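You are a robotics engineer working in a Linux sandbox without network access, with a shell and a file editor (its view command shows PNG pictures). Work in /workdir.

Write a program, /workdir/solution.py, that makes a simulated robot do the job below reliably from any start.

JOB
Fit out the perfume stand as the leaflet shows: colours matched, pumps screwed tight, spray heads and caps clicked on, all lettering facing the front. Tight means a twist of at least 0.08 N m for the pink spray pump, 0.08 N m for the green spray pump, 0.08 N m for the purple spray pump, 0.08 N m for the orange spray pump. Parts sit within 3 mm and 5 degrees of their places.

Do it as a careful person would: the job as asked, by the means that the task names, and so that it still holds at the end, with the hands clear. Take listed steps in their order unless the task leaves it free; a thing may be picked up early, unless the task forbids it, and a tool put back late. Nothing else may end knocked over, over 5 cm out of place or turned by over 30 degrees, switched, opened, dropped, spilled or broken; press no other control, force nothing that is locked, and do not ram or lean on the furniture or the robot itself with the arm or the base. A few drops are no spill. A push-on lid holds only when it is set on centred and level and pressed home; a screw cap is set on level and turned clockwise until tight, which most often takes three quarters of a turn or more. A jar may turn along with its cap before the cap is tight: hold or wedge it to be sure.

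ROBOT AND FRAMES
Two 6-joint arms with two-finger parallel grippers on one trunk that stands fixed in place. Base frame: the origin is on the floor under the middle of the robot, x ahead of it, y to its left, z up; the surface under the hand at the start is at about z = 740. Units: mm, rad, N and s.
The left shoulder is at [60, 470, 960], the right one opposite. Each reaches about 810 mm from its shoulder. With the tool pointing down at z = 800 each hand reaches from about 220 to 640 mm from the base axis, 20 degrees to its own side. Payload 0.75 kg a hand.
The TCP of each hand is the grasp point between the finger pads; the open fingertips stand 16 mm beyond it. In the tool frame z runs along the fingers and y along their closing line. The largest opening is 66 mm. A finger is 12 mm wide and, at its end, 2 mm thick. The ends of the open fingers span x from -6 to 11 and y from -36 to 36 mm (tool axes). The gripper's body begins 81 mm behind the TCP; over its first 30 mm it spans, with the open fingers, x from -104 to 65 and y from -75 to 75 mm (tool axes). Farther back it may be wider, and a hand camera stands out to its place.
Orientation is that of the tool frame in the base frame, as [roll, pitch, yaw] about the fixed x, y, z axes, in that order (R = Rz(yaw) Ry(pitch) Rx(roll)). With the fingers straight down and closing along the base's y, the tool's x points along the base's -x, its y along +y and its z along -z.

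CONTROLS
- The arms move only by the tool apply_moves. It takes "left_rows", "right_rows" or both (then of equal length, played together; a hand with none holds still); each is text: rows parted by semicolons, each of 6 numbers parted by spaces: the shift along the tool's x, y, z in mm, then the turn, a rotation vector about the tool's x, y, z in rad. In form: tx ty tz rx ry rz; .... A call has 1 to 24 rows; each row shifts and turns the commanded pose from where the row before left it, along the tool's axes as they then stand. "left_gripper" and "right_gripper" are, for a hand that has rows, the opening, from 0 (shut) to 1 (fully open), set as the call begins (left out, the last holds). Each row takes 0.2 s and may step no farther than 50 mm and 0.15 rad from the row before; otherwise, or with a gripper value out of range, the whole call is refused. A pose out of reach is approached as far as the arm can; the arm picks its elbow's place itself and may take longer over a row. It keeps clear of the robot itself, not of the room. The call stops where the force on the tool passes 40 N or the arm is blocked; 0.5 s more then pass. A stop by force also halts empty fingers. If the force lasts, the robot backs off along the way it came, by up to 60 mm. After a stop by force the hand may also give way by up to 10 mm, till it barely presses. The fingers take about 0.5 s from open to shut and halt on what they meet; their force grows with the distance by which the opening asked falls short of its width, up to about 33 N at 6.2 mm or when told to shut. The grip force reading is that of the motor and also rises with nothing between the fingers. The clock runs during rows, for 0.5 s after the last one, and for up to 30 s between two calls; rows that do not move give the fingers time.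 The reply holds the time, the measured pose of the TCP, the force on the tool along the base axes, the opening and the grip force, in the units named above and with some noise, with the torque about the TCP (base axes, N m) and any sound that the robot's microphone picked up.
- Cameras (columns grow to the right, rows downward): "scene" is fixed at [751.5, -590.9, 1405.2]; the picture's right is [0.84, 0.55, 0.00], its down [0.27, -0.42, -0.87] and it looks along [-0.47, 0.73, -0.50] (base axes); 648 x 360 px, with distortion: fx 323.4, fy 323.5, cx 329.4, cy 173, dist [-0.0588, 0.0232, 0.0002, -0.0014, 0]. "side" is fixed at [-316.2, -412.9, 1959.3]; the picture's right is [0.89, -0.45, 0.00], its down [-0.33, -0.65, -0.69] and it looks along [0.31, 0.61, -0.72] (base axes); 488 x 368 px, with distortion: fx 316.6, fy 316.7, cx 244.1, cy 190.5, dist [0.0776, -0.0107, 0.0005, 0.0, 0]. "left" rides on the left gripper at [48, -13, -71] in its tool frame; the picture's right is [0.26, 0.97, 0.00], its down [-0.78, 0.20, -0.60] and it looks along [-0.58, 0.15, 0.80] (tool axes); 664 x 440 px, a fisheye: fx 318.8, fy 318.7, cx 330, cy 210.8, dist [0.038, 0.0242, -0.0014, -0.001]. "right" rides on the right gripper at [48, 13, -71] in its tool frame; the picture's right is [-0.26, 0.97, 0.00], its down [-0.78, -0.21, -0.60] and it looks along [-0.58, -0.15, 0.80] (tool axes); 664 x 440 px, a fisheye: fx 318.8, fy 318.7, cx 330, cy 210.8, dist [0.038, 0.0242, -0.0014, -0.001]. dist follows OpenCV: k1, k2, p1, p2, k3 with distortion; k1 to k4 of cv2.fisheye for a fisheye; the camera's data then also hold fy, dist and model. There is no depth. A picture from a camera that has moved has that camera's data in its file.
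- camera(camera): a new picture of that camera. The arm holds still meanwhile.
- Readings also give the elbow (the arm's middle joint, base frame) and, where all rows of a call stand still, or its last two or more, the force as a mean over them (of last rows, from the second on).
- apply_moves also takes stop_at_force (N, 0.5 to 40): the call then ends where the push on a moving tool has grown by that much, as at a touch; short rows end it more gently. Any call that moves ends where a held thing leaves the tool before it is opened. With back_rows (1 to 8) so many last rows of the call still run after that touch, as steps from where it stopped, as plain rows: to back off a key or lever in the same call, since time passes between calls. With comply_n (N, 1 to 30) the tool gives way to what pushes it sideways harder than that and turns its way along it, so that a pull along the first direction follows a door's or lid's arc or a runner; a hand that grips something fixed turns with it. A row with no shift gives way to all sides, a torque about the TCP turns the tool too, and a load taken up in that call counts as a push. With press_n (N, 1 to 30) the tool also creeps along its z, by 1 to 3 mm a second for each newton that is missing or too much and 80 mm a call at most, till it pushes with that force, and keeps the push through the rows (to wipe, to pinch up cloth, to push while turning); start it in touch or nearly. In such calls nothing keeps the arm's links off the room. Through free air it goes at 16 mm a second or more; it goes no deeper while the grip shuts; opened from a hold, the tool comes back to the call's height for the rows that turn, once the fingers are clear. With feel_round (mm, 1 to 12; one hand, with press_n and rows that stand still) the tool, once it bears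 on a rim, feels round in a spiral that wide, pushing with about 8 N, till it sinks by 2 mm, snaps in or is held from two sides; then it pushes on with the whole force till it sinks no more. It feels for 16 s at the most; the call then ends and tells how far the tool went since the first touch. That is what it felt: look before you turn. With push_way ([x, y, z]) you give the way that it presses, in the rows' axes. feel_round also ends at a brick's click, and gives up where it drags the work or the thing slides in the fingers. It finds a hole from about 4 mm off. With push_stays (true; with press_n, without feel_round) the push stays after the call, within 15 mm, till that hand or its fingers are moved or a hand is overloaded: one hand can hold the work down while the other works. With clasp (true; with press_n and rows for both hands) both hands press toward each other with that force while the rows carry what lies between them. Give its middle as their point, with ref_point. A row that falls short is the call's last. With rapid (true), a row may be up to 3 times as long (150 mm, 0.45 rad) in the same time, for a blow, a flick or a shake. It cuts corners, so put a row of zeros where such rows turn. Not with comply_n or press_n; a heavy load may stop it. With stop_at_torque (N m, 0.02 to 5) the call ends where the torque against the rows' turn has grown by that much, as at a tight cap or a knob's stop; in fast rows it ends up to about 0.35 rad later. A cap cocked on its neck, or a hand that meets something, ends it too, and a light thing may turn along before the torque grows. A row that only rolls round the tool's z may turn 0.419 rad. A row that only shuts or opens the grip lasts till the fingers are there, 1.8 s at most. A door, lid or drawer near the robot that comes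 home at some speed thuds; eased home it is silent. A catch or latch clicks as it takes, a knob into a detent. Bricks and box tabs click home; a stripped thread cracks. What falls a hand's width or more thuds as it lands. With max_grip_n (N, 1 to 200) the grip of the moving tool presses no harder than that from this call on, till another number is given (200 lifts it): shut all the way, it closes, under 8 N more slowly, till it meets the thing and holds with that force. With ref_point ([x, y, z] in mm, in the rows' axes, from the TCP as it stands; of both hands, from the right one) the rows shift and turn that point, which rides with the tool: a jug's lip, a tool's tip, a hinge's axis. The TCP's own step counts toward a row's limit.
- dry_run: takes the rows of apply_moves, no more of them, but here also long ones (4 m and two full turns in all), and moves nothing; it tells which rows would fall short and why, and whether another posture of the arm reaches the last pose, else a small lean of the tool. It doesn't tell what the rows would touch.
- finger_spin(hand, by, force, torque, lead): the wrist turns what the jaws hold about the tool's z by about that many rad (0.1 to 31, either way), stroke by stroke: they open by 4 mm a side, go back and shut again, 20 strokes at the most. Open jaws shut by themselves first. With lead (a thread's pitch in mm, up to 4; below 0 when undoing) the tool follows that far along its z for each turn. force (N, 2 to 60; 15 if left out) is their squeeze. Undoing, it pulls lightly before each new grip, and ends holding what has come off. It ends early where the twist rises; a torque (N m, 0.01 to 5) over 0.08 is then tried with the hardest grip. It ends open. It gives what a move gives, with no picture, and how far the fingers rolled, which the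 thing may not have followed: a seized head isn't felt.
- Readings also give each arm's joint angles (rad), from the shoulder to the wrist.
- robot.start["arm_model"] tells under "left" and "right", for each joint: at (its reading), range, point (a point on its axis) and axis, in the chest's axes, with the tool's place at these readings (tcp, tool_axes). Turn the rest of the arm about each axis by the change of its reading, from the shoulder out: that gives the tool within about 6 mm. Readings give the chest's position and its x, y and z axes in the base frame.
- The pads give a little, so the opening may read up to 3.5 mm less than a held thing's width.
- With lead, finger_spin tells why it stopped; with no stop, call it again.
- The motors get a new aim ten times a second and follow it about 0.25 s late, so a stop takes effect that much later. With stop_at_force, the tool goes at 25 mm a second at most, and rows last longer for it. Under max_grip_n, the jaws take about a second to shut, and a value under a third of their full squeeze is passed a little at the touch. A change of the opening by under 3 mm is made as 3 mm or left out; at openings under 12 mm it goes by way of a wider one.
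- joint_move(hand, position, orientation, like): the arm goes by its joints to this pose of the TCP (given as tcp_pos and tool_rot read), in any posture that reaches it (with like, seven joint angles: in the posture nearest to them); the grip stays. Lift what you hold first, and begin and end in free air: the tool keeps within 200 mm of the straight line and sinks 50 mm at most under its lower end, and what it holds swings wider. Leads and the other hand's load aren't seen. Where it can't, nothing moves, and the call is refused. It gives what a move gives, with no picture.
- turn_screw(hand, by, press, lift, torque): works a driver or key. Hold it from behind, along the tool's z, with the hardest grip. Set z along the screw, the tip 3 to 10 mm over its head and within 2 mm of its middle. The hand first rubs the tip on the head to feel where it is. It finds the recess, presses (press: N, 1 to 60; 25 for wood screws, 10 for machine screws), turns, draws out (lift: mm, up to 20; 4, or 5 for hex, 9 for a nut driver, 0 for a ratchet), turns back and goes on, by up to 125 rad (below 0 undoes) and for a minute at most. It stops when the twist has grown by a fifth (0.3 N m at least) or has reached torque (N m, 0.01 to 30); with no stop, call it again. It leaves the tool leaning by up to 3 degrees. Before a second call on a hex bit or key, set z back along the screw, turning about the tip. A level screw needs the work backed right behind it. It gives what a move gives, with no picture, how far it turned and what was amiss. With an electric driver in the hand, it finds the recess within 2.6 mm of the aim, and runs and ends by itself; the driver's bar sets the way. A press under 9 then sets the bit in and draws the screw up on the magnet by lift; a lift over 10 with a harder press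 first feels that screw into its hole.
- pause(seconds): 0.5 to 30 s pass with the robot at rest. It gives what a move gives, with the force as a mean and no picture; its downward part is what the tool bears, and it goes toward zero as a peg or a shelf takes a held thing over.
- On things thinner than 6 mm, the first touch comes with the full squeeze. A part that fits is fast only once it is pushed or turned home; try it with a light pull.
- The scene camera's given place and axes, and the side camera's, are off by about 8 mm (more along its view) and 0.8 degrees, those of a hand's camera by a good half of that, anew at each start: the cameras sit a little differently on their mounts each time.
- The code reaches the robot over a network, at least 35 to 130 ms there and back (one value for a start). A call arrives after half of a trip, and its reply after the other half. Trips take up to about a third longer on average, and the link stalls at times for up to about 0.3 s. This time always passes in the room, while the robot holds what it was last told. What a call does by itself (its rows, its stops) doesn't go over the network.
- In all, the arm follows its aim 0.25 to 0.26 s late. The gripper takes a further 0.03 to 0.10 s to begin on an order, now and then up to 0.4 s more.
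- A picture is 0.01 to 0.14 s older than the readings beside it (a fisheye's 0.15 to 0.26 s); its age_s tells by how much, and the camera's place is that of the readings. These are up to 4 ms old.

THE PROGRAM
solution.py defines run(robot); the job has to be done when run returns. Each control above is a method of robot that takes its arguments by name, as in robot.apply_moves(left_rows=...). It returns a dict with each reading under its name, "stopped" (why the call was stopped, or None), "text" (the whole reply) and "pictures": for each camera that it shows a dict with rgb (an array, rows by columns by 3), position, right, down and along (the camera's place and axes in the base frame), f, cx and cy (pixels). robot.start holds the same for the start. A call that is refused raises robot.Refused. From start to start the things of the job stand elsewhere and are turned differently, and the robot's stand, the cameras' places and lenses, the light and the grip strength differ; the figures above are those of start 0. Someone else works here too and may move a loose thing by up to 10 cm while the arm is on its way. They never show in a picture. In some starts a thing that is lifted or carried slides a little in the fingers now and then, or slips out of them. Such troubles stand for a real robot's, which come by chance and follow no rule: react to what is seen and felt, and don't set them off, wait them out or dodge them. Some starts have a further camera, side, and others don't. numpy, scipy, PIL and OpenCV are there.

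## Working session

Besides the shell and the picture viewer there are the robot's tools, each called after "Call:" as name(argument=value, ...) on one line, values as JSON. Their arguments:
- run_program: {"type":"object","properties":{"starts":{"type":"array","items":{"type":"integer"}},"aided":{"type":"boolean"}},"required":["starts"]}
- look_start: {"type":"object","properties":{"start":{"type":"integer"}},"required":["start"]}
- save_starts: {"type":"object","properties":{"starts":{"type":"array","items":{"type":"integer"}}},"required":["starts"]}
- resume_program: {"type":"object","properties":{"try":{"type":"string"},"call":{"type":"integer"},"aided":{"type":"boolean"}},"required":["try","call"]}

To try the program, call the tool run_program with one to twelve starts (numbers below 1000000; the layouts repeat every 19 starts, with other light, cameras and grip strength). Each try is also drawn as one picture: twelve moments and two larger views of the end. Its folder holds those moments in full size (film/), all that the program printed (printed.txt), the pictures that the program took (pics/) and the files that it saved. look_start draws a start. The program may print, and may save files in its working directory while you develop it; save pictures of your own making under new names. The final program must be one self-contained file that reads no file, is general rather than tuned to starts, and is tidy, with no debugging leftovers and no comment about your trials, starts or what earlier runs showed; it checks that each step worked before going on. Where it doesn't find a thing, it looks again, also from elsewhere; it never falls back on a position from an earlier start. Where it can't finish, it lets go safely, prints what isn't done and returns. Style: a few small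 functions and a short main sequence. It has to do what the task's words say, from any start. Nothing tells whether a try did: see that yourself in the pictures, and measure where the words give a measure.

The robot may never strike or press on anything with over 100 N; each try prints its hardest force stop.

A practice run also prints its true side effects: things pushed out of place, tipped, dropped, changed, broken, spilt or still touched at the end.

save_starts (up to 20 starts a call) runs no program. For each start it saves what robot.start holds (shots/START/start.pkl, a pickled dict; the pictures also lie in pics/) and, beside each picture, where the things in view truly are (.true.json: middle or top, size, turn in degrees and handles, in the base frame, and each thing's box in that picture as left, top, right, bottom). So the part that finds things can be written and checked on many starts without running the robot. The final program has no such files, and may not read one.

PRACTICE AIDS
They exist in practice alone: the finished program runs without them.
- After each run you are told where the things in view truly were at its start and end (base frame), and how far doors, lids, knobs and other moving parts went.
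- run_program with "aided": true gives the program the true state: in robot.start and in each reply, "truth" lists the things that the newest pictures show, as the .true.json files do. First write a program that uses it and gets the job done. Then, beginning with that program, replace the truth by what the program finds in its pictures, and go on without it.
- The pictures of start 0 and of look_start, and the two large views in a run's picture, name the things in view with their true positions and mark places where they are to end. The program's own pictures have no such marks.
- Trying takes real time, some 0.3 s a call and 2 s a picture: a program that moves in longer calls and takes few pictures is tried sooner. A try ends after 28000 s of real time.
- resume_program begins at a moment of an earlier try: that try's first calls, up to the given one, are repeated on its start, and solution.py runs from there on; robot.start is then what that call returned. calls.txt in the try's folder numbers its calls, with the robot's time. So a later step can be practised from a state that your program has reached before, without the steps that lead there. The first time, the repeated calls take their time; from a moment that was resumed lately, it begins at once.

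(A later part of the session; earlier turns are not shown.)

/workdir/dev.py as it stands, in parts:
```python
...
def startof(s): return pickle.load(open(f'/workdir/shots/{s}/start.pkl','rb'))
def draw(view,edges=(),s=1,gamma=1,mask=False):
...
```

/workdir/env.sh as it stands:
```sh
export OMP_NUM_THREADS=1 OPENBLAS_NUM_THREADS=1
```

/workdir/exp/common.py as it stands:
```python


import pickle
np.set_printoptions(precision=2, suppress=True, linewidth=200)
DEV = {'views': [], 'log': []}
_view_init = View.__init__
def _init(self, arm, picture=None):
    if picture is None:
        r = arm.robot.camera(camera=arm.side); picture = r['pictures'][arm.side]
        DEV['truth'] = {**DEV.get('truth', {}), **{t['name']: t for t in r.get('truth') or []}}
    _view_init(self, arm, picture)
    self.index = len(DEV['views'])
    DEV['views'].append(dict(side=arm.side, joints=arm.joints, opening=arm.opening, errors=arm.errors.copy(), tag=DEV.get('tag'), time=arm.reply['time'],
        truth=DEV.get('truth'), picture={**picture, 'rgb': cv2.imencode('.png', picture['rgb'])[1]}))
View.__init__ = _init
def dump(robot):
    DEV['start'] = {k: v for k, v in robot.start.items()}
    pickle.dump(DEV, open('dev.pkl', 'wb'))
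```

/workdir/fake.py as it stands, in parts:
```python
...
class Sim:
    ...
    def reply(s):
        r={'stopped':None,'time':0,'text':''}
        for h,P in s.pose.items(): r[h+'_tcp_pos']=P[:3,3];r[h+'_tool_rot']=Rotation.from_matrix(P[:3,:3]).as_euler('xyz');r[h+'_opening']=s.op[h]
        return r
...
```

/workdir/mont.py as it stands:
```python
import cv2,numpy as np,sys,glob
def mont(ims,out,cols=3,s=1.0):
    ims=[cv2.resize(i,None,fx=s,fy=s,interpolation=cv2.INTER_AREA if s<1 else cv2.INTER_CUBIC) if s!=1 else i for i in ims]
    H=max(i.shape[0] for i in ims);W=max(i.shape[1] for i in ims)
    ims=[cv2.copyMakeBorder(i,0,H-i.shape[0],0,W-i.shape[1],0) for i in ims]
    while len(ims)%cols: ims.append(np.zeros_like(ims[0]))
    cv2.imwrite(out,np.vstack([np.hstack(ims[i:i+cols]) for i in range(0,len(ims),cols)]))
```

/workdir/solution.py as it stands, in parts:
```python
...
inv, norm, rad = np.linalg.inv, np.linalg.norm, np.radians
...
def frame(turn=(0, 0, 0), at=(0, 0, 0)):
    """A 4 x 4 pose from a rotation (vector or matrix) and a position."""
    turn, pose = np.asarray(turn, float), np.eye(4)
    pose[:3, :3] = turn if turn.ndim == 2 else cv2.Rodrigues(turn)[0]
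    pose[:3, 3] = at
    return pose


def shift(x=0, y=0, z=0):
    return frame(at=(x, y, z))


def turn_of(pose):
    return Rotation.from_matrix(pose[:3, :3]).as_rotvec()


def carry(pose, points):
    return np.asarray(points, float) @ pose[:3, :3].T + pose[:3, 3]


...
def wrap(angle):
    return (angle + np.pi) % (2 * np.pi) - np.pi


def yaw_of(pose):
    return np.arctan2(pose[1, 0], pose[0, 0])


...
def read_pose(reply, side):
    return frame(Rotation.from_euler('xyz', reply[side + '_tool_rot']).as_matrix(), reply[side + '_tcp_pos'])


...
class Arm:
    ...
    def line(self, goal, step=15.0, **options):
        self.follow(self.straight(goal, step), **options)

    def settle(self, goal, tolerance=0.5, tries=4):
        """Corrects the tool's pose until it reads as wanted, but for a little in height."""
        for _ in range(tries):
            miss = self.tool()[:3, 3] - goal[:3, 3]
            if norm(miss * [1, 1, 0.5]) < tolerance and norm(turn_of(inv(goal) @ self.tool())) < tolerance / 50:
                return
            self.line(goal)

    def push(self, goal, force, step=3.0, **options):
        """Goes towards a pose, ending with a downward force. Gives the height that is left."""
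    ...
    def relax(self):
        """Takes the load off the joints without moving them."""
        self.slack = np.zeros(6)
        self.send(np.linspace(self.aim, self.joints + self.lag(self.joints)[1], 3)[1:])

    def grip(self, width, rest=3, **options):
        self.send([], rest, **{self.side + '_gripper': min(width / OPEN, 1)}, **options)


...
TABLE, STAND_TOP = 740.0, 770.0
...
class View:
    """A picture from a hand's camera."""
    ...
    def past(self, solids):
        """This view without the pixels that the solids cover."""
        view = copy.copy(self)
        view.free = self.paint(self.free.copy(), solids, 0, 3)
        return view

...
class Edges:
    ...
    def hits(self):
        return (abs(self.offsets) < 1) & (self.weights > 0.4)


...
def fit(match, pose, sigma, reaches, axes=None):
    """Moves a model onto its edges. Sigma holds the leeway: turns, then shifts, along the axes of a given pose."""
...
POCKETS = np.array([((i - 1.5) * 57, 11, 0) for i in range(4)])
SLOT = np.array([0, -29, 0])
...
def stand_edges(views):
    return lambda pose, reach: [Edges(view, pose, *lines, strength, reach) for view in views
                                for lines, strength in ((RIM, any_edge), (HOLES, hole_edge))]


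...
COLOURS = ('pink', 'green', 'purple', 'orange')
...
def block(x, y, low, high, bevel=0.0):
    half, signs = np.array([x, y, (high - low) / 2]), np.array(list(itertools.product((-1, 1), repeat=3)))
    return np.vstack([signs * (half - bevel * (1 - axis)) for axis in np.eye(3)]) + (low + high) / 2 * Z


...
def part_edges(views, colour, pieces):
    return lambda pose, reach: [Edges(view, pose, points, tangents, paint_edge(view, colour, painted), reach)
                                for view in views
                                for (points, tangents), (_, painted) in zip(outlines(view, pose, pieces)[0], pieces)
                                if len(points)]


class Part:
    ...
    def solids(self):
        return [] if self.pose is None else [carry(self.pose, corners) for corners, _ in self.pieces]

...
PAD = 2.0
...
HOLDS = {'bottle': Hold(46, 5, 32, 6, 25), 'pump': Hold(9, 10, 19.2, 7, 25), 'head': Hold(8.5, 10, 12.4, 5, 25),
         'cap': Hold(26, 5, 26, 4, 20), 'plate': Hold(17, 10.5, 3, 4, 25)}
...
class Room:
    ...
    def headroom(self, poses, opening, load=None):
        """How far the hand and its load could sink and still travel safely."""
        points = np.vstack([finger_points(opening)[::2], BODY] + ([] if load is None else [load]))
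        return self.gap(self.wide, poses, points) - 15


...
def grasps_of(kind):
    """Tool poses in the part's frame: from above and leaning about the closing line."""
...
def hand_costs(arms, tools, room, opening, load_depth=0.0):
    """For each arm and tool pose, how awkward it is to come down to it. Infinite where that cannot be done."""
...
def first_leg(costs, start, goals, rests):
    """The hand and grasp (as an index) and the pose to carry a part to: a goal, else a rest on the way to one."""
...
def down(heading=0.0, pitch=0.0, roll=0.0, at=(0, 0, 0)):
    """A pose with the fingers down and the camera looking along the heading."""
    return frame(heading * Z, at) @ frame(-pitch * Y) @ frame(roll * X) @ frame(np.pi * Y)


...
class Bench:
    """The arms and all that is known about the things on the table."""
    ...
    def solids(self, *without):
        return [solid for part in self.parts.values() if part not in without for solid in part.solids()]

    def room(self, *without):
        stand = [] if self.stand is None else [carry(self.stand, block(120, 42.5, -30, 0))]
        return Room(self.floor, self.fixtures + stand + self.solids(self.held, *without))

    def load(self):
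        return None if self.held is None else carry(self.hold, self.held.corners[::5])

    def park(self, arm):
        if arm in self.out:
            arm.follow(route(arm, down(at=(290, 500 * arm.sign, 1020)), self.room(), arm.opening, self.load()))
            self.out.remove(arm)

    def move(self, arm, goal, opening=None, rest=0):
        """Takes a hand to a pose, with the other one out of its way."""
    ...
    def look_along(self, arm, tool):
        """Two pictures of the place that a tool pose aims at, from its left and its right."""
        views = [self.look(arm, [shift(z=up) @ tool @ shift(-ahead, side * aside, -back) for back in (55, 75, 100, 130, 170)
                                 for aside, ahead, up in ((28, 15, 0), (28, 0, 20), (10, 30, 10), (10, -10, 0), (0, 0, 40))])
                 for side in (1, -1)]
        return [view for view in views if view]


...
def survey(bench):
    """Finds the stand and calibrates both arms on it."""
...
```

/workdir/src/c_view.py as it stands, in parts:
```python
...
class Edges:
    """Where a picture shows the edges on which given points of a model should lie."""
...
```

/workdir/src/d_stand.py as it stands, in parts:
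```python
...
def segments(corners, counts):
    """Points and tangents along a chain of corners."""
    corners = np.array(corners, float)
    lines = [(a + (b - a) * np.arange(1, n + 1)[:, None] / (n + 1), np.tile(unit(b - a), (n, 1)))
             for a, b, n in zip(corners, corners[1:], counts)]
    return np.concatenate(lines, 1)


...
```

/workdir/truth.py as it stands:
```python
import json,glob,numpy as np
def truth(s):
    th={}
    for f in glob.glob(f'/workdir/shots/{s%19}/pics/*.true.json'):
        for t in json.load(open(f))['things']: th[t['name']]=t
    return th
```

View /workdir/v/a.png

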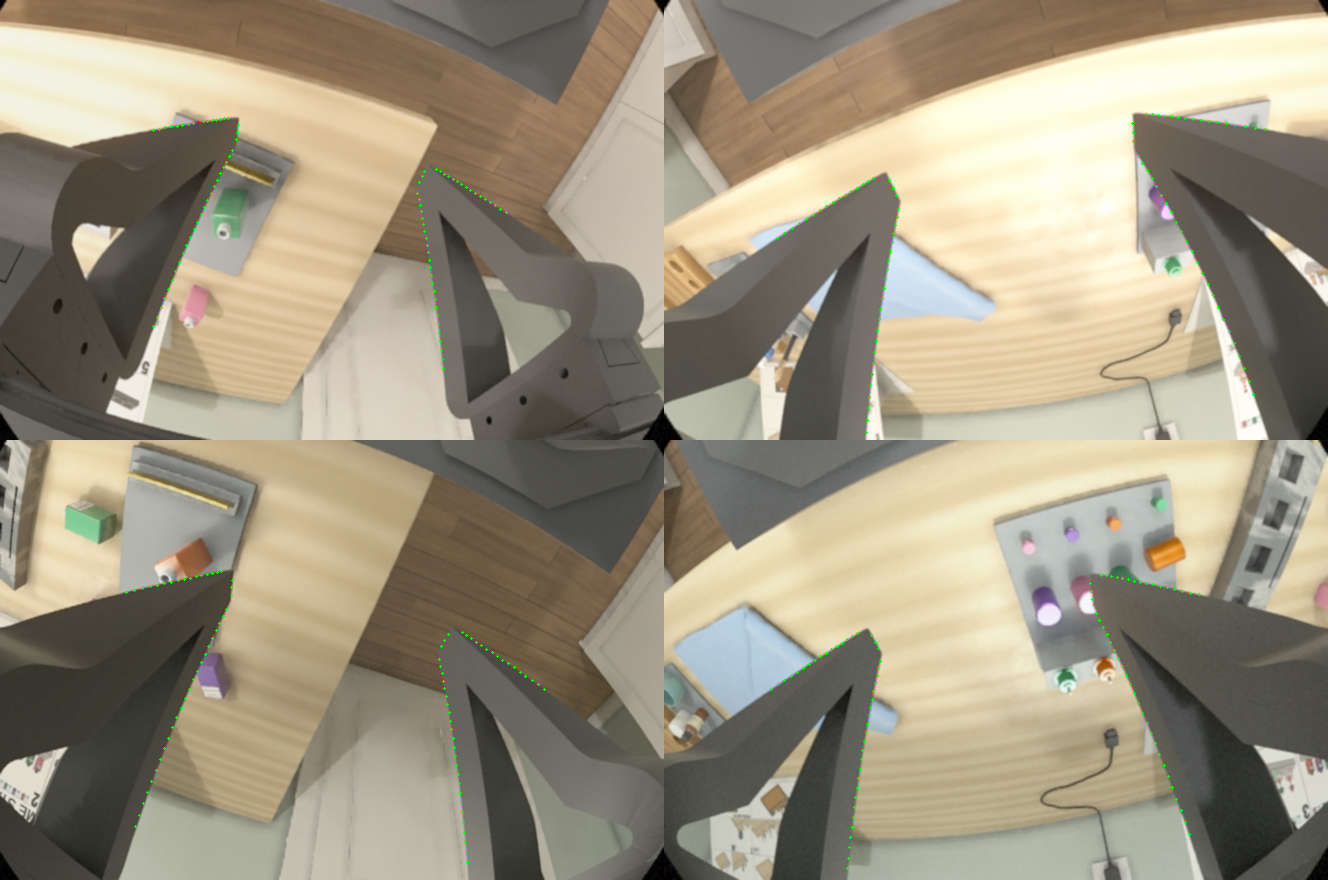

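```bash
cd /workdir; . env.sh; cat > exp/aid.py <<'E'


HEIGHT = {'bottle': (0, 70), 'pump': (-48, 27), 'head': (0, 14), 'cap': (0, 39), 'plate': (0, 22)}
NAMES = {'bottle': '%s perfume bottle', 'pump': '%s spray pump', 'head': '%s spray head', 'cap': '%s perfume cap', 'plate': 'name plate%.0s'}
def aided_world(bench):
    th = DEV['truth']; tr = th['tester stand']
    G = DEV['G'] = bench.stand @ inv(frame(rad(tr['yaw']) * Z, (*tr['centre'][:2], 770)))
    for (k, c), part in bench.parts.items():
        t = th.get(NAMES[k] % c)
        if t and t['tilt'] < 5: part.pose = G @ frame(rad(t['yaw']) * Z, t['centre']) @ shift(z=-sum(HEIGHT[k]) / 2)
    bench.floor[:] = 748
    p = [bench.parts['pump', c].pose for c in COLOURS]
    bench.fixtures.append(carry(frame(p[0][:3, :3], np.mean([x[:3, 3] for x in p], 0)), block(92, 16, -60, 0)))
    bench.fixtures.append(carry(bench.parts['plate', 'gold'].pose, block(62, 10, 0, 8)))
    x0 = bench.stand[0, 3] + 175
    for i in range(10): bench.fixtures.append(block(100, 210, 740, 740 + 30 * (i + 1)) + [x0 + 100 + 11 * i, bench.stand[1, 3], 0])

def say(arm, tag, goal=None):
    r = arm.reply; T = arm.tool(); s = arm.side
    extra = [l for l in r['text'].split('\n') if not l.startswith(('time', 'left', 'right', 'chest'))]
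    DEV['log'].append(dict(tag=tag, tool=T, goal=goal, aim=arm.aim, joints=arm.joints, side=s, reply={k: v for k, v in r.items() if k not in ('pictures', 'truth')}))
    d = '' if goal is None else '%s %s' % (T[:3, 3] - goal[:3, 3], np.degrees(turn_of(T @ inv(goal))).round(1))
    open('trace.txt', 'a').write('%.0f %s %s F%s M%s o%.1f g%.0f %s %s\n' % (r['time'], tag, d, np.round(r[s + '_contact_force']), r[s + '_wrist_torque'][2], arm.opening, r[s + '_gripper_force'], r['stopped'] or '', ' '.join(extra)))
def note(*a): open('trace.txt', 'a').write(' '.join(map(str, a)) + '\n')
def true_of(part):
    t = DEV['truth'].get(NAMES[part.kind] % part.colour); note('   TRUE', part.name, t and (t['centre'], t['yaw'], t['tilt'], t['foot_top_z']))
E
cat > exp/e4.py <<'E'


def measure(bench, part, views, pieces=None):
    pose, edges, sd = fit(part_edges(views, part.colour, pieces or part.pieces[:4]), part.pose, [1e-3, 1e-3, 0.05, 3, 3, 2], (12, 8, 5, 3, 2, 2))
    note('   measure', part.name, pose[:3, 3] - part.pose[:3, 3], sd[3:], [(int(e.hits().sum()), int(e.free.sum())) for e in edges])
    part.pose = pose

def carry_to(bench, part, goals):
    hold = HOLDS[part.kind]; grasps = grasps_of(part.kind); room = bench.room(part); opening = hold.width + 2 * hold.spare
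    depth = {'pump': 58, 'bottle': 35, 'cap': 15}.get(part.kind, 5)
    index, goal = first_leg(lambda pose: hand_costs(bench.arms, pose @ grasps, room, opening, depth).ravel(), part.pose, goals, [])
    arm, grasp = bench.arms[index // len(grasps)], grasps[index % len(grasps)]
    note('PICK', part.name, arm.side, 'lean', np.degrees(np.arccos(-grasp[2, 2])).round())
    DEV['tag'] = 'pick ' + part.name
    views = bench.look_along(arm, part.pose @ grasp); true_of(part)
    measure(bench, part, views, [(block(60, 1.5, 9, 22), True)] if part.kind == 'plate' else None)
    tool = part.pose @ grasp
    lift = max(20, -float(bench.room().headroom(tool, opening)))
    bench.move(arm, shift(z=lift) @ tool, opening)
    arm.line(tool, 8); say(arm, 'down', tool); arm.settle(tool); say(arm, 'settled', tool)
    arm.grip(0, 6, max_grip_n=hold.force); say(arm, 'shut', tool)
    off = inv(arm.tool()) @ part.pose @ grasp
    bench.held, bench.hold = part, frame(turn_of(off) * Y, off[:3, 3] * [1, 0, 1]) @ inv(grasp)
    lift = max(20, -float(bench.room().headroom(tool, arm.opening, bench.load())))
    arm.line(shift(z=lift) @ arm.tool(), 8); say(arm, 'lifted', shift(z=lift) @ tool)
    DEV['tag'] = 'place ' + part.name
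    views = bench.look_along(arm, goal @ inv(bench.hold)); true_of(part)
    for view in views:
        T = arm.tool(view.joints)
        pose, edges, sd = fit(part_edges([view], part.colour, part.pieces), T @ bench.hold, [0.02, 0.05, 0.02, 1, 0.4, 1.5], (10, 6, 4, 2, 2), T @ shift(PAD, 0, hold.depth))
        d = inv(T @ shift(PAD, 0, hold.depth)) @ pose @ inv(bench.hold) @ shift(PAD, 0, hold.depth)
        note('   in hand', d[:3, 3], np.degrees(turn_of(d)), sd[3:], [(int(e.hits().sum()), int(e.free.sum())) for e in edges])
        DEV['views'][view.index]['hold'] = inv(T) @ pose
    bench.hold = inv(T) @ pose
    free = [v.past(bench.solids(part) + [carry(arm.tool(v.joints) @ bench.hold, c) for c, _ in part.pieces]) for v in views]
    stand, edges, sd = fit(stand_edges(free), bench.stand, [0.003, 0.003, 0.02, 3, 3, 2], (12, 8, 5, 3, 2, 2))
    note('   stand', stand[:3, 3] - bench.stand[:3, 3], np.degrees(turn_of(stand @ inv(bench.stand))), sd[3:], [(int(e.hits().sum()), int(e.free.sum())) for e in edges])
    goal = stand @ inv(bench.stand) @ goal
    return arm, goal, stand

def insert(bench, arm, part, goal, start, stages):
    tool = goal @ inv(bench.hold)
    bench.move(arm, shift(z=start + 22) @ tool)
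    arm.line(shift(z=start) @ tool, 6); say(arm, 'above', tool); arm.settle(shift(z=start) @ tool, 0.4); say(arm, 'settled', tool)
    for height, force in stages:
        if height is None: height = arm.tool()[2, 3] - tool[2, 3] - 1
        arm.push(shift(z=height) @ tool, force); say(arm, 'push %.1f %s' % (height, force), tool)
    part.pose = arm.tool() @ bench.hold
    DEV['tag'] = 'in ' + part.name; View(arm); true_of(part)
    arm.relax(); say(arm, 'relax', tool)
    hold = HOLDS[part.kind]
    arm.grip(hold.width + 2 * hold.spare); say(arm, 'open', tool); bench.held = None
    arm.line(shift(z=45) @ arm.tool(), 10)
    arm.grip(66); View(arm); true_of(part)

def run(robot):
    bench = Bench(robot)
    DEV['truth'] = {t['name']: t for t in robot.start['truth']}
    try:
        DEV['tag'] = 'survey'
        survey(bench); aided_world(bench)
        DEV['errors'] = [a.errors for a in bench.arms]; DEV['stand'] = bench.stand
        colour = 'purple' if abs(wrap(yaw_of(bench.stand) + 1.57)) < 1.5 else 'green'
        pocket = POCKETS[COLOURS.index(colour)]
        bottle = bench.parts['bottle', colour]
        arm, goal, stand = carry_to(bench, bottle, [(bench.stand @ shift(*pocket - 22 * Z), 0)])
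        insert(bench, arm, bottle, goal, 26, [(18, 0), (10, 0), (4, 0), (0, 0), (-3, 0), (-6, 0), (None, 5), (None, 10), (None, 15)])
        depth = STAND_TOP - bottle.pose[2, 3]; note('depth', depth)
        bottle.pose = bench.stand @ shift(*pocket - depth * Z)
        spins = lambda pose: [(pose @ frame(rad(a) * Z), 0) for a in range(0, 360, 15)]
        pump = bench.parts['pump', colour]
        arm, goal, stand = carry_to(bench, pump, spins(bottle.pose @ shift(z=59)))
        insert(bench, arm, pump, goal, 63, [(52, 0), (35, 0), (18, 0), (10, 0), (6, 0), (3, 0), (None, 4)])
        tool = down(np.arctan2(*(goal[:3, 3] - arm.shoulder)[1::-1]), at=(*goal[:2, 3], pump.pose[2, 3] + 20))
        bench.move(arm, shift(z=35) @ tool, 30); arm.line(tool, 8); arm.settle(tool); say(arm, 'at pump', tool)
        for i in range(3):
            arm.note(robot.finger_spin(hand=arm.side, by=4, force=15, torque=0.12, lead=2)); say(arm, 'spin', tool)
            DEV['tag'] = 'spun'; View(arm); true_of(pump)
            if 'twist' in arm.reply['text'] or arm.reply['stopped']: break
        arm.aim, arm.slack = arm.joints, np.zeros(6)
        arm.line(shift(z=45) @ arm.tool(), 10); say(arm, 'up', shift(z=45) @ tool)
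        pump.pose = bottle.pose @ shift(z=59)
        head = bench.parts['head', colour]
        arm, goal, stand = carry_to(bench, head, spins(pump.pose @ shift(z=21)))
        insert(bench, arm, head, goal, 10, [(4, 0), (2, 0), (None, 4), (None, 8), (None, 12), (None, 16), (None, 22)])
        cap = bench.parts['cap', colour]
        arm, goal, stand = carry_to(bench, cap, spins(pump.pose @ shift(z=2)))
        insert(bench, arm, cap, goal, 38, [(20, 0), (10, 0), (5, 0), (2, 0), (None, 4), (None, 8), (None, 12), (None, 16), (None, 22)])
        plate = bench.parts['plate', 'gold']
        arm, goal, stand = carry_to(bench, plate, [(bench.stand @ shift(*SLOT - 7 * Z), 0)])
        insert(bench, arm, plate, goal, 11, [(4, 0), (1, 0), (None, 4), (None, 8), (None, 12)])
        bench.park(arm)
    finally:
        dump(robot)
E
cat src/*.py exp/common.py exp/aid.py exp/e4.py > solution.py
python - <<'E'
from fake import *
exec(open('exp/common.py').read());exec(open('exp/aid.py').read());exec(open('exp/e4.py').read())
for n in (1,4,12):
    r=Sim(startof(n));b=Bench(r);DEV['truth']=truth(n);tr=truth(n)['tester stand'];b.stand=frame(rad(tr['yaw'])*Z,(*tr['centre'][:2],770));aided_world(b)
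    spins = lambda pose: [(pose @ frame(rad(a) * Z), 0) for a in range(0, 360, 15)]
    for k,c,z in (('bottle','purple',-22),('pump','purple',37),('head','purple',58),('cap','purple',39),('plate','gold',-7)):
        part=b.parts[k,c];hold=HOLDS[k];grasps=grasps_of(k);room=b.room(part);t=time.time()
        g=b.stand@shift(*(SLOT if k=='plate' else POCKETS[2])+z*Z)
        try:
            i,goal=first_leg(lambda pose: hand_costs(b.arms, pose @ grasps, room, hold.width+2*hold.spare, 30).ravel(), part.pose, [(g,0)] if k in('bottle','plate') else spins(g), [])
            print(n,k,i//len(grasps),np.degrees(np.arccos(-grasps[i%len(grasps)][2,2])).round(),round(time.time()-t,2));part.pose=goal
        except Trouble as e: print(n,k,e)
E
```

```text
1 bottle 0 0.0 0.01
1 pump 0 20.0 0.26
1 head 0 20.0 0.31
1 cap 1 30.0 0.24
1 plate 0 20.0 0.0
4 bottle 0 20.0 0.01
4 pump 1 0.0 0.28
4 head 1 5.0 0.28
4 cap 1 0.0 0.28
4 plate no hand can take it there
12 bottle 0 30.0 0.01
12 pump 1 0.0 0.25
12 head 1 0.0 0.26
12 cap 1 0.0 0.25
12 plate 0 20.0 0.0
```

```bash
cd /workdir; . env.sh; cat > t10.py <<'E'
from dev import *
o=[]
for s in (19,29,35):
    D,arms,views=load(f'010_start{s}')
    L=segments([(170,-520,833),(170,520,833)],[200]);P=np.eye(4)
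    P,ed,sd=fit(lambda pose,reach:[Edges(v,pose,*L,any_edge,reach) for v in views if v.eye[0,3]<260],P,[1e-4,1e-4,1e-4,15,.1,15],(20,12,8,5,3,2))
    print(s,P[:3,3]+[170,0,833],sd[3:],[(int(e.hits().sum()),int(e.free.sum())) for e in ed])
    if s==29: o=[draw(e.view,[e],1,.7) for e in ed if e.free.sum()>20][:6]
mont(o,'v/a.png',3)
E
timeout 550 python t10.py
```

```text
19 [174.3   -0.   826.53] [0.15 0.1  0.56] [(18, 30), (30, 61), (26, 86), (0, 17), (0, 51), (0, 64), (0, 0), (0, 0), (93, 108)]
29 [179.55  -0.   837.23] [0.1  0.1  0.36] [(0, 17), (37, 51), (47, 62), (0, 13), (26, 45), (54, 54), (32, 32), (0, 0), (0, 0), (0, 4), (15, 18), (28, 55)]
35 [182.29  -0.   843.64] [0.11 0.1  0.35] [(0, 17), (9, 48), (1, 54), (0, 17), (10, 55), (45, 61), (22, 40), (29, 65), (12, 22), (0, 2), (11, 12), (28, 28)]
```

View /workdir/v/a.png

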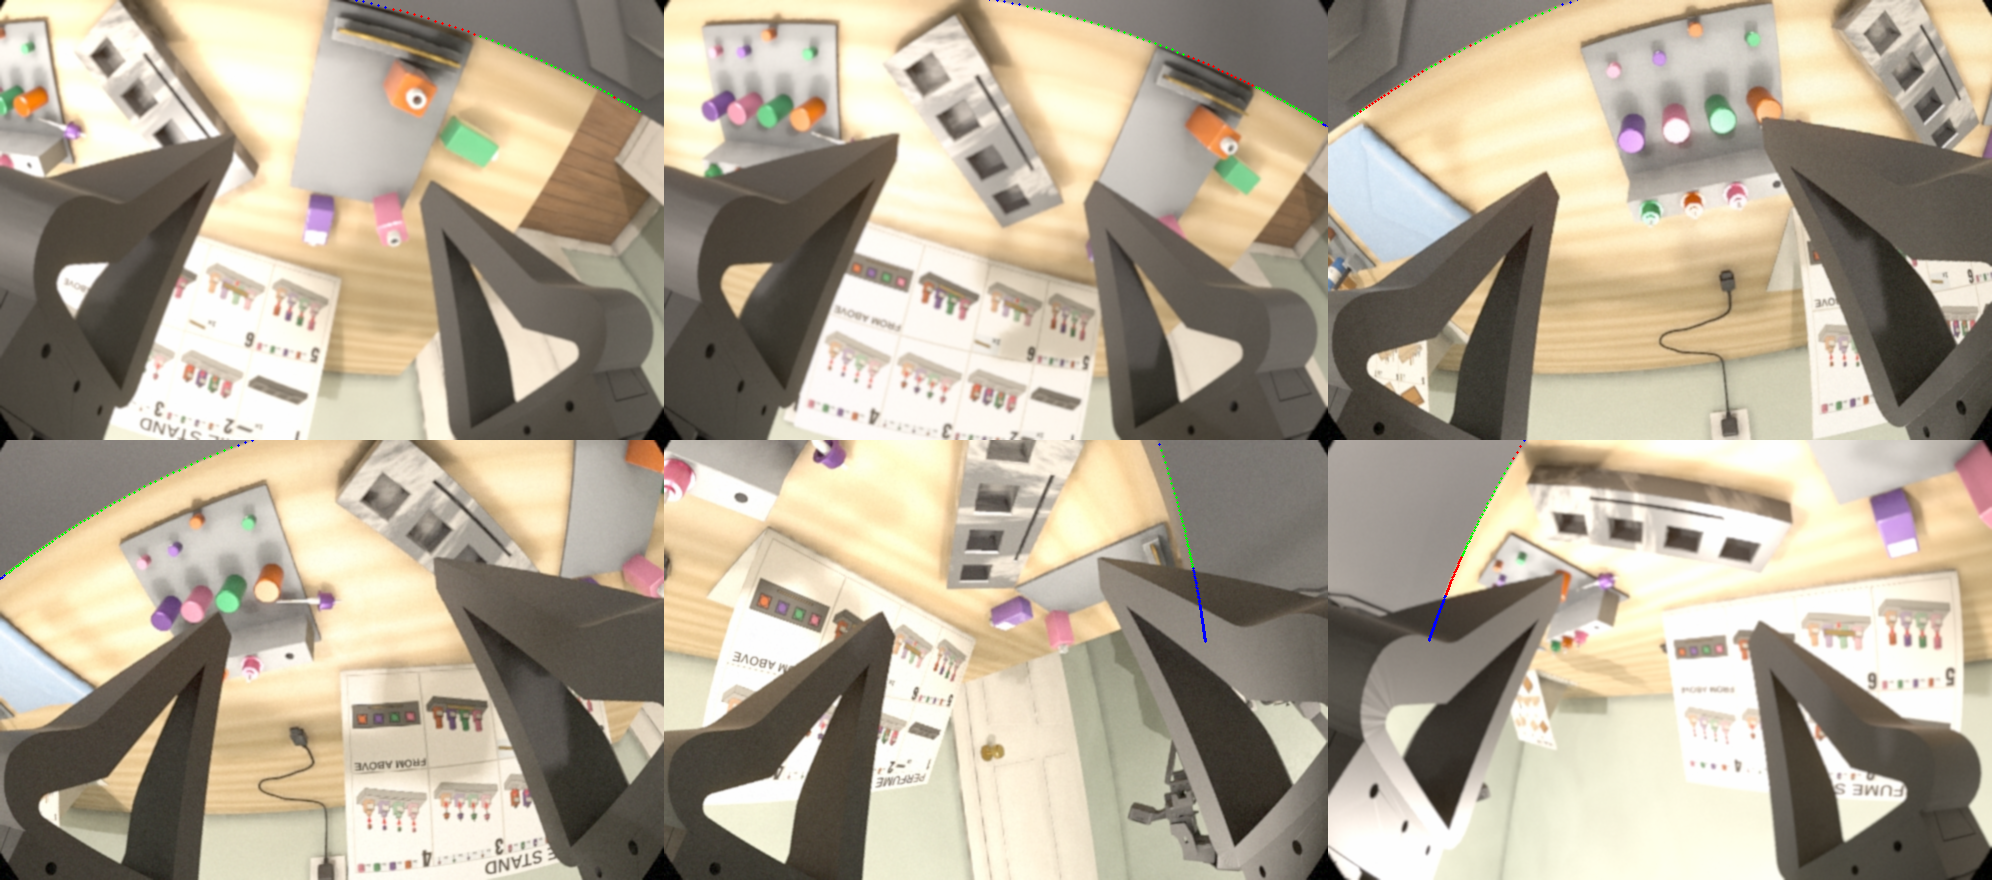

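```bash
cd /workdir; . env.sh; sed -i 's/^BASE_PLATE = .*/BASE_PLATE = block(140, 800, TABLE, 833) + 38 * X/' src/g_plan.py
python - <<'E'
s=open('exp/e4.py').read()
s=s.replace("""    try:
        DEV['tag'] = 'survey'
""","""    try:
        arm = bench.arms[0]
        bench.move(arm, down(rad(-90), at=(300, 280, 960)), 11)
        for heading in (-90, 90, 0):
          for roll in (0, 10, 20):
            a = frame(rad(roll) * Y, (300, 280, 776)) @ down(rad(heading))
            d = inv(read_pose(arm.reply, 'left')) @ a
            step = inv(a) @ shift(x=-6) @ a
            rows = [' '.join('%.4f' % v for v in (*m[:3, 3], *turn_of(m))) for m in [d] + [step] * 22]
            r = robot.dry_run(left_rows=';'.join(rows)); note('dry', heading, roll, r['text'][:400])
        DEV['tag'] = 'survey'
""")
s=s.replace("bench.fixtures.append","bench.fixtures.append")
open('exp/e4.py','w').write(s)
s=open('exp/aid.py').read()
s=s.replace("x0 = bench.stand[0, 3] + 175","x0 = bench.stand[0, 3] + 180")
open('exp/aid.py','w').write(s)
E
cat src/*.py exp/common.py exp/aid.py exp/e4.py > solution.py
```

```text
(no output)
```

Call:
run_program(starts=[0,12], aided=true)

```text
start 0: the program crashed; ended at 223 s after 141 calls; force stops 0; side effects: none; picture: runs/011_start0/film.png
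truly, at the start (base frame, mm): tester stand middle [395.0, 93.0, 755.0], turned 110.0 degrees; pink perfume bottle middle [543.0, 400.0, 775.0], turned -121.0 degrees; green perfume bottle middle [356.0, 369.0, 783.0], turned -77.0 degrees; purple perfume bottle middle [480.0, 330.0, 783.0], turned 9.0 degrees; orange perfume bottle middle [368.0, 310.0, 783.0], turned -134.0 degrees; name plate middle [315.0, 358.0, 760.0], turned -91.0 degrees; pink spray pump middle [490.0, -138.0, 791.0], turned -90.0 degrees; pink spray head middle [350.0, -228.0, 755.0], turned -90.0 degrees; pink perfume cap middle [415.0, -183.0, 767.0], turned -90.0 degrees; green spray pump middle [490.0, -228.0, 791.0], turned -90.0 degrees; green spray head middle [350.0, -93.0, 755.0], turned -90.0 degrees; green perfume cap middle [415.0, -138.0, 767.0], turned -90.0 degrees; purple spray pump middle [490.0, -93.0, 791.0], turned -90.0 degrees; purple spray head middle [350.0, -182.0, 755.0], turned -90.0 degrees; purple perfume cap middle [415.0, -228.0, 767.0], turned -90.0 degrees; orange spray pump middle [490.0, -183.0, 791.0], turned -90.0 degrees
truly, at the end (base frame, mm): tester stand middle [395.0, 93.0, 755.0], turned 110.0 degrees; pink perfume bottle middle [543.0, 400.0, 775.0], turned -121.0 degrees; green perfume bottle middle [394.0, 62.0, 785.0], turned 110.0 degrees; purple perfume bottle middle [480.0, 330.0, 783.0], turned 9.0 degrees; orange perfume bottle middle [368.0, 310.0, 783.0], turned -134.0 degrees; name plate middle [315.0, 358.0, 760.0], turned -91.0 degrees; pink spray pump middle [490.0, -137.0, 791.0], turned -90.0 degrees; pink spray head middle [350.0, -227.0, 755.0], turned -90.0 degrees; pink perfume cap middle [415.0, -182.0, 767.0], turned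 -90.0 degrees; green spray pump middle [394.0, 62.0, 802.0], turned -55.0 degrees; green spray head middle [350.0, -92.0, 755.0], turned -90.0 degrees; green perfume cap middle [415.0, -137.0, 767.0], turned -90.0 degrees; purple spray pump middle [490.0, -92.0, 791.0], turned -90.0 degrees; purple spray head middle [350.0, -182.0, 755.0], turned -90.0 degrees; purple perfume cap middle [415.0, -227.0, 767.0], turned -90.0 degrees; orange spray pump middle [490.0, -182.0, 791.0], turned -90.0 degrees
Traceback (most recent call last):
  File "solution.py", line 960, in run
    bench.move(arm, shift(z=35) @ tool, 30); arm.line(tool, 8); arm.settle(tool); say(arm, 'at pump', tool)
    ~~~~~~~~~~^^^^^^^^^^^^^^^^^^^^^^^^^^^^^
  File "solution.py", line 763, in move
    path = route(arm, goal, self.room(), max(arm.opening, opening or 0), self.load())
  File "solution.py", line 671, in route
    raise NoWay('the %s hand finds no free way' % arm.side)
<run_path>.NoWay: the right hand finds no free way

start 12: the program ran to its end; ended at 414 s after 252 calls; force stops 0; side effects: none; picture: runs/011_start12/film.png
truly, at the start (base frame, mm): tester stand middle [408.0, -43.0, 755.0], turned -103.0 degrees; pink perfume bottle middle [659.0, 238.0, 775.0], turned 107.0 degrees; green perfume bottle middle [415.0, 231.0, 783.0], turned -149.0 degrees; purple perfume bottle middle [476.0, 246.0, 783.0], turned -127.0 degrees; orange perfume bottle middle [355.0, 204.0, 783.0], turned -59.0 degrees; name plate middle [303.0, 200.0, 760.0], turned -94.0 degrees; pink spray pump middle [490.0, -287.0, 791.0], turned -90.0 degrees; pink spray head middle [350.0, -377.0, 755.0], turned -90.0 degrees; pink perfume cap middle [415.0, -332.0, 767.0], turned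 -90.0 degrees; green spray pump middle [490.0, -377.0, 791.0], turned -90.0 degrees; green spray head middle [336.0, -228.0, 755.0], turned -66.0 degrees; green perfume cap middle [415.0, -287.0, 767.0], turned -90.0 degrees; purple spray pump middle [490.0, -243.0, 791.0], turned -90.0 degrees; purple spray head middle [338.0, -346.0, 755.0], turned -33.0 degrees; purple perfume cap middle [415.0, -377.0, 767.0], turned -90.0 degrees; orange spray pump middle [490.0, -332.0, 791.0], turned -90.0 degrees
truly, at the end (base frame, mm): tester stand middle [408.0, -43.0, 755.0], turned -103.0 degrees; pink perfume bottle middle [659.0, 238.0, 775.0], turned 107.0 degrees; green perfume bottle middle [414.0, 231.0, 783.0], turned -149.0 degrees; purple perfume bottle middle [412.0, -74.0, 785.0], turned -104.0 degrees; orange perfume bottle middle [354.0, 205.0, 783.0], turned -58.0 degrees; name plate middle [379.0, -37.0, 772.0], turned -103.0 degrees; pink spray pump middle [490.0, -287.0, 791.0], turned -90.0 degrees; pink spray head middle [350.0, -377.0, 755.0], turned -90.0 degrees; pink perfume cap middle [415.0, -332.0, 767.0], turned -90.0 degrees; green spray pump middle [490.0, -377.0, 791.0], turned -90.0 degrees; green spray head middle [336.0, -228.0, 755.0], turned -66.0 degrees; green perfume cap middle [415.0, -287.0, 767.0], turned -90.0 degrees; purple spray pump middle [412.0, -74.0, 800.0], turned -19.0 degrees; purple spray head middle [380.0, -109.0, 776.0], turned -160.0 degrees; purple perfume cap middle [412.0, -74.0, 831.0], turned -97.0 degrees; orange spray pump middle [490.0, -332.0, 791.0], turned -90.0 degrees
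```

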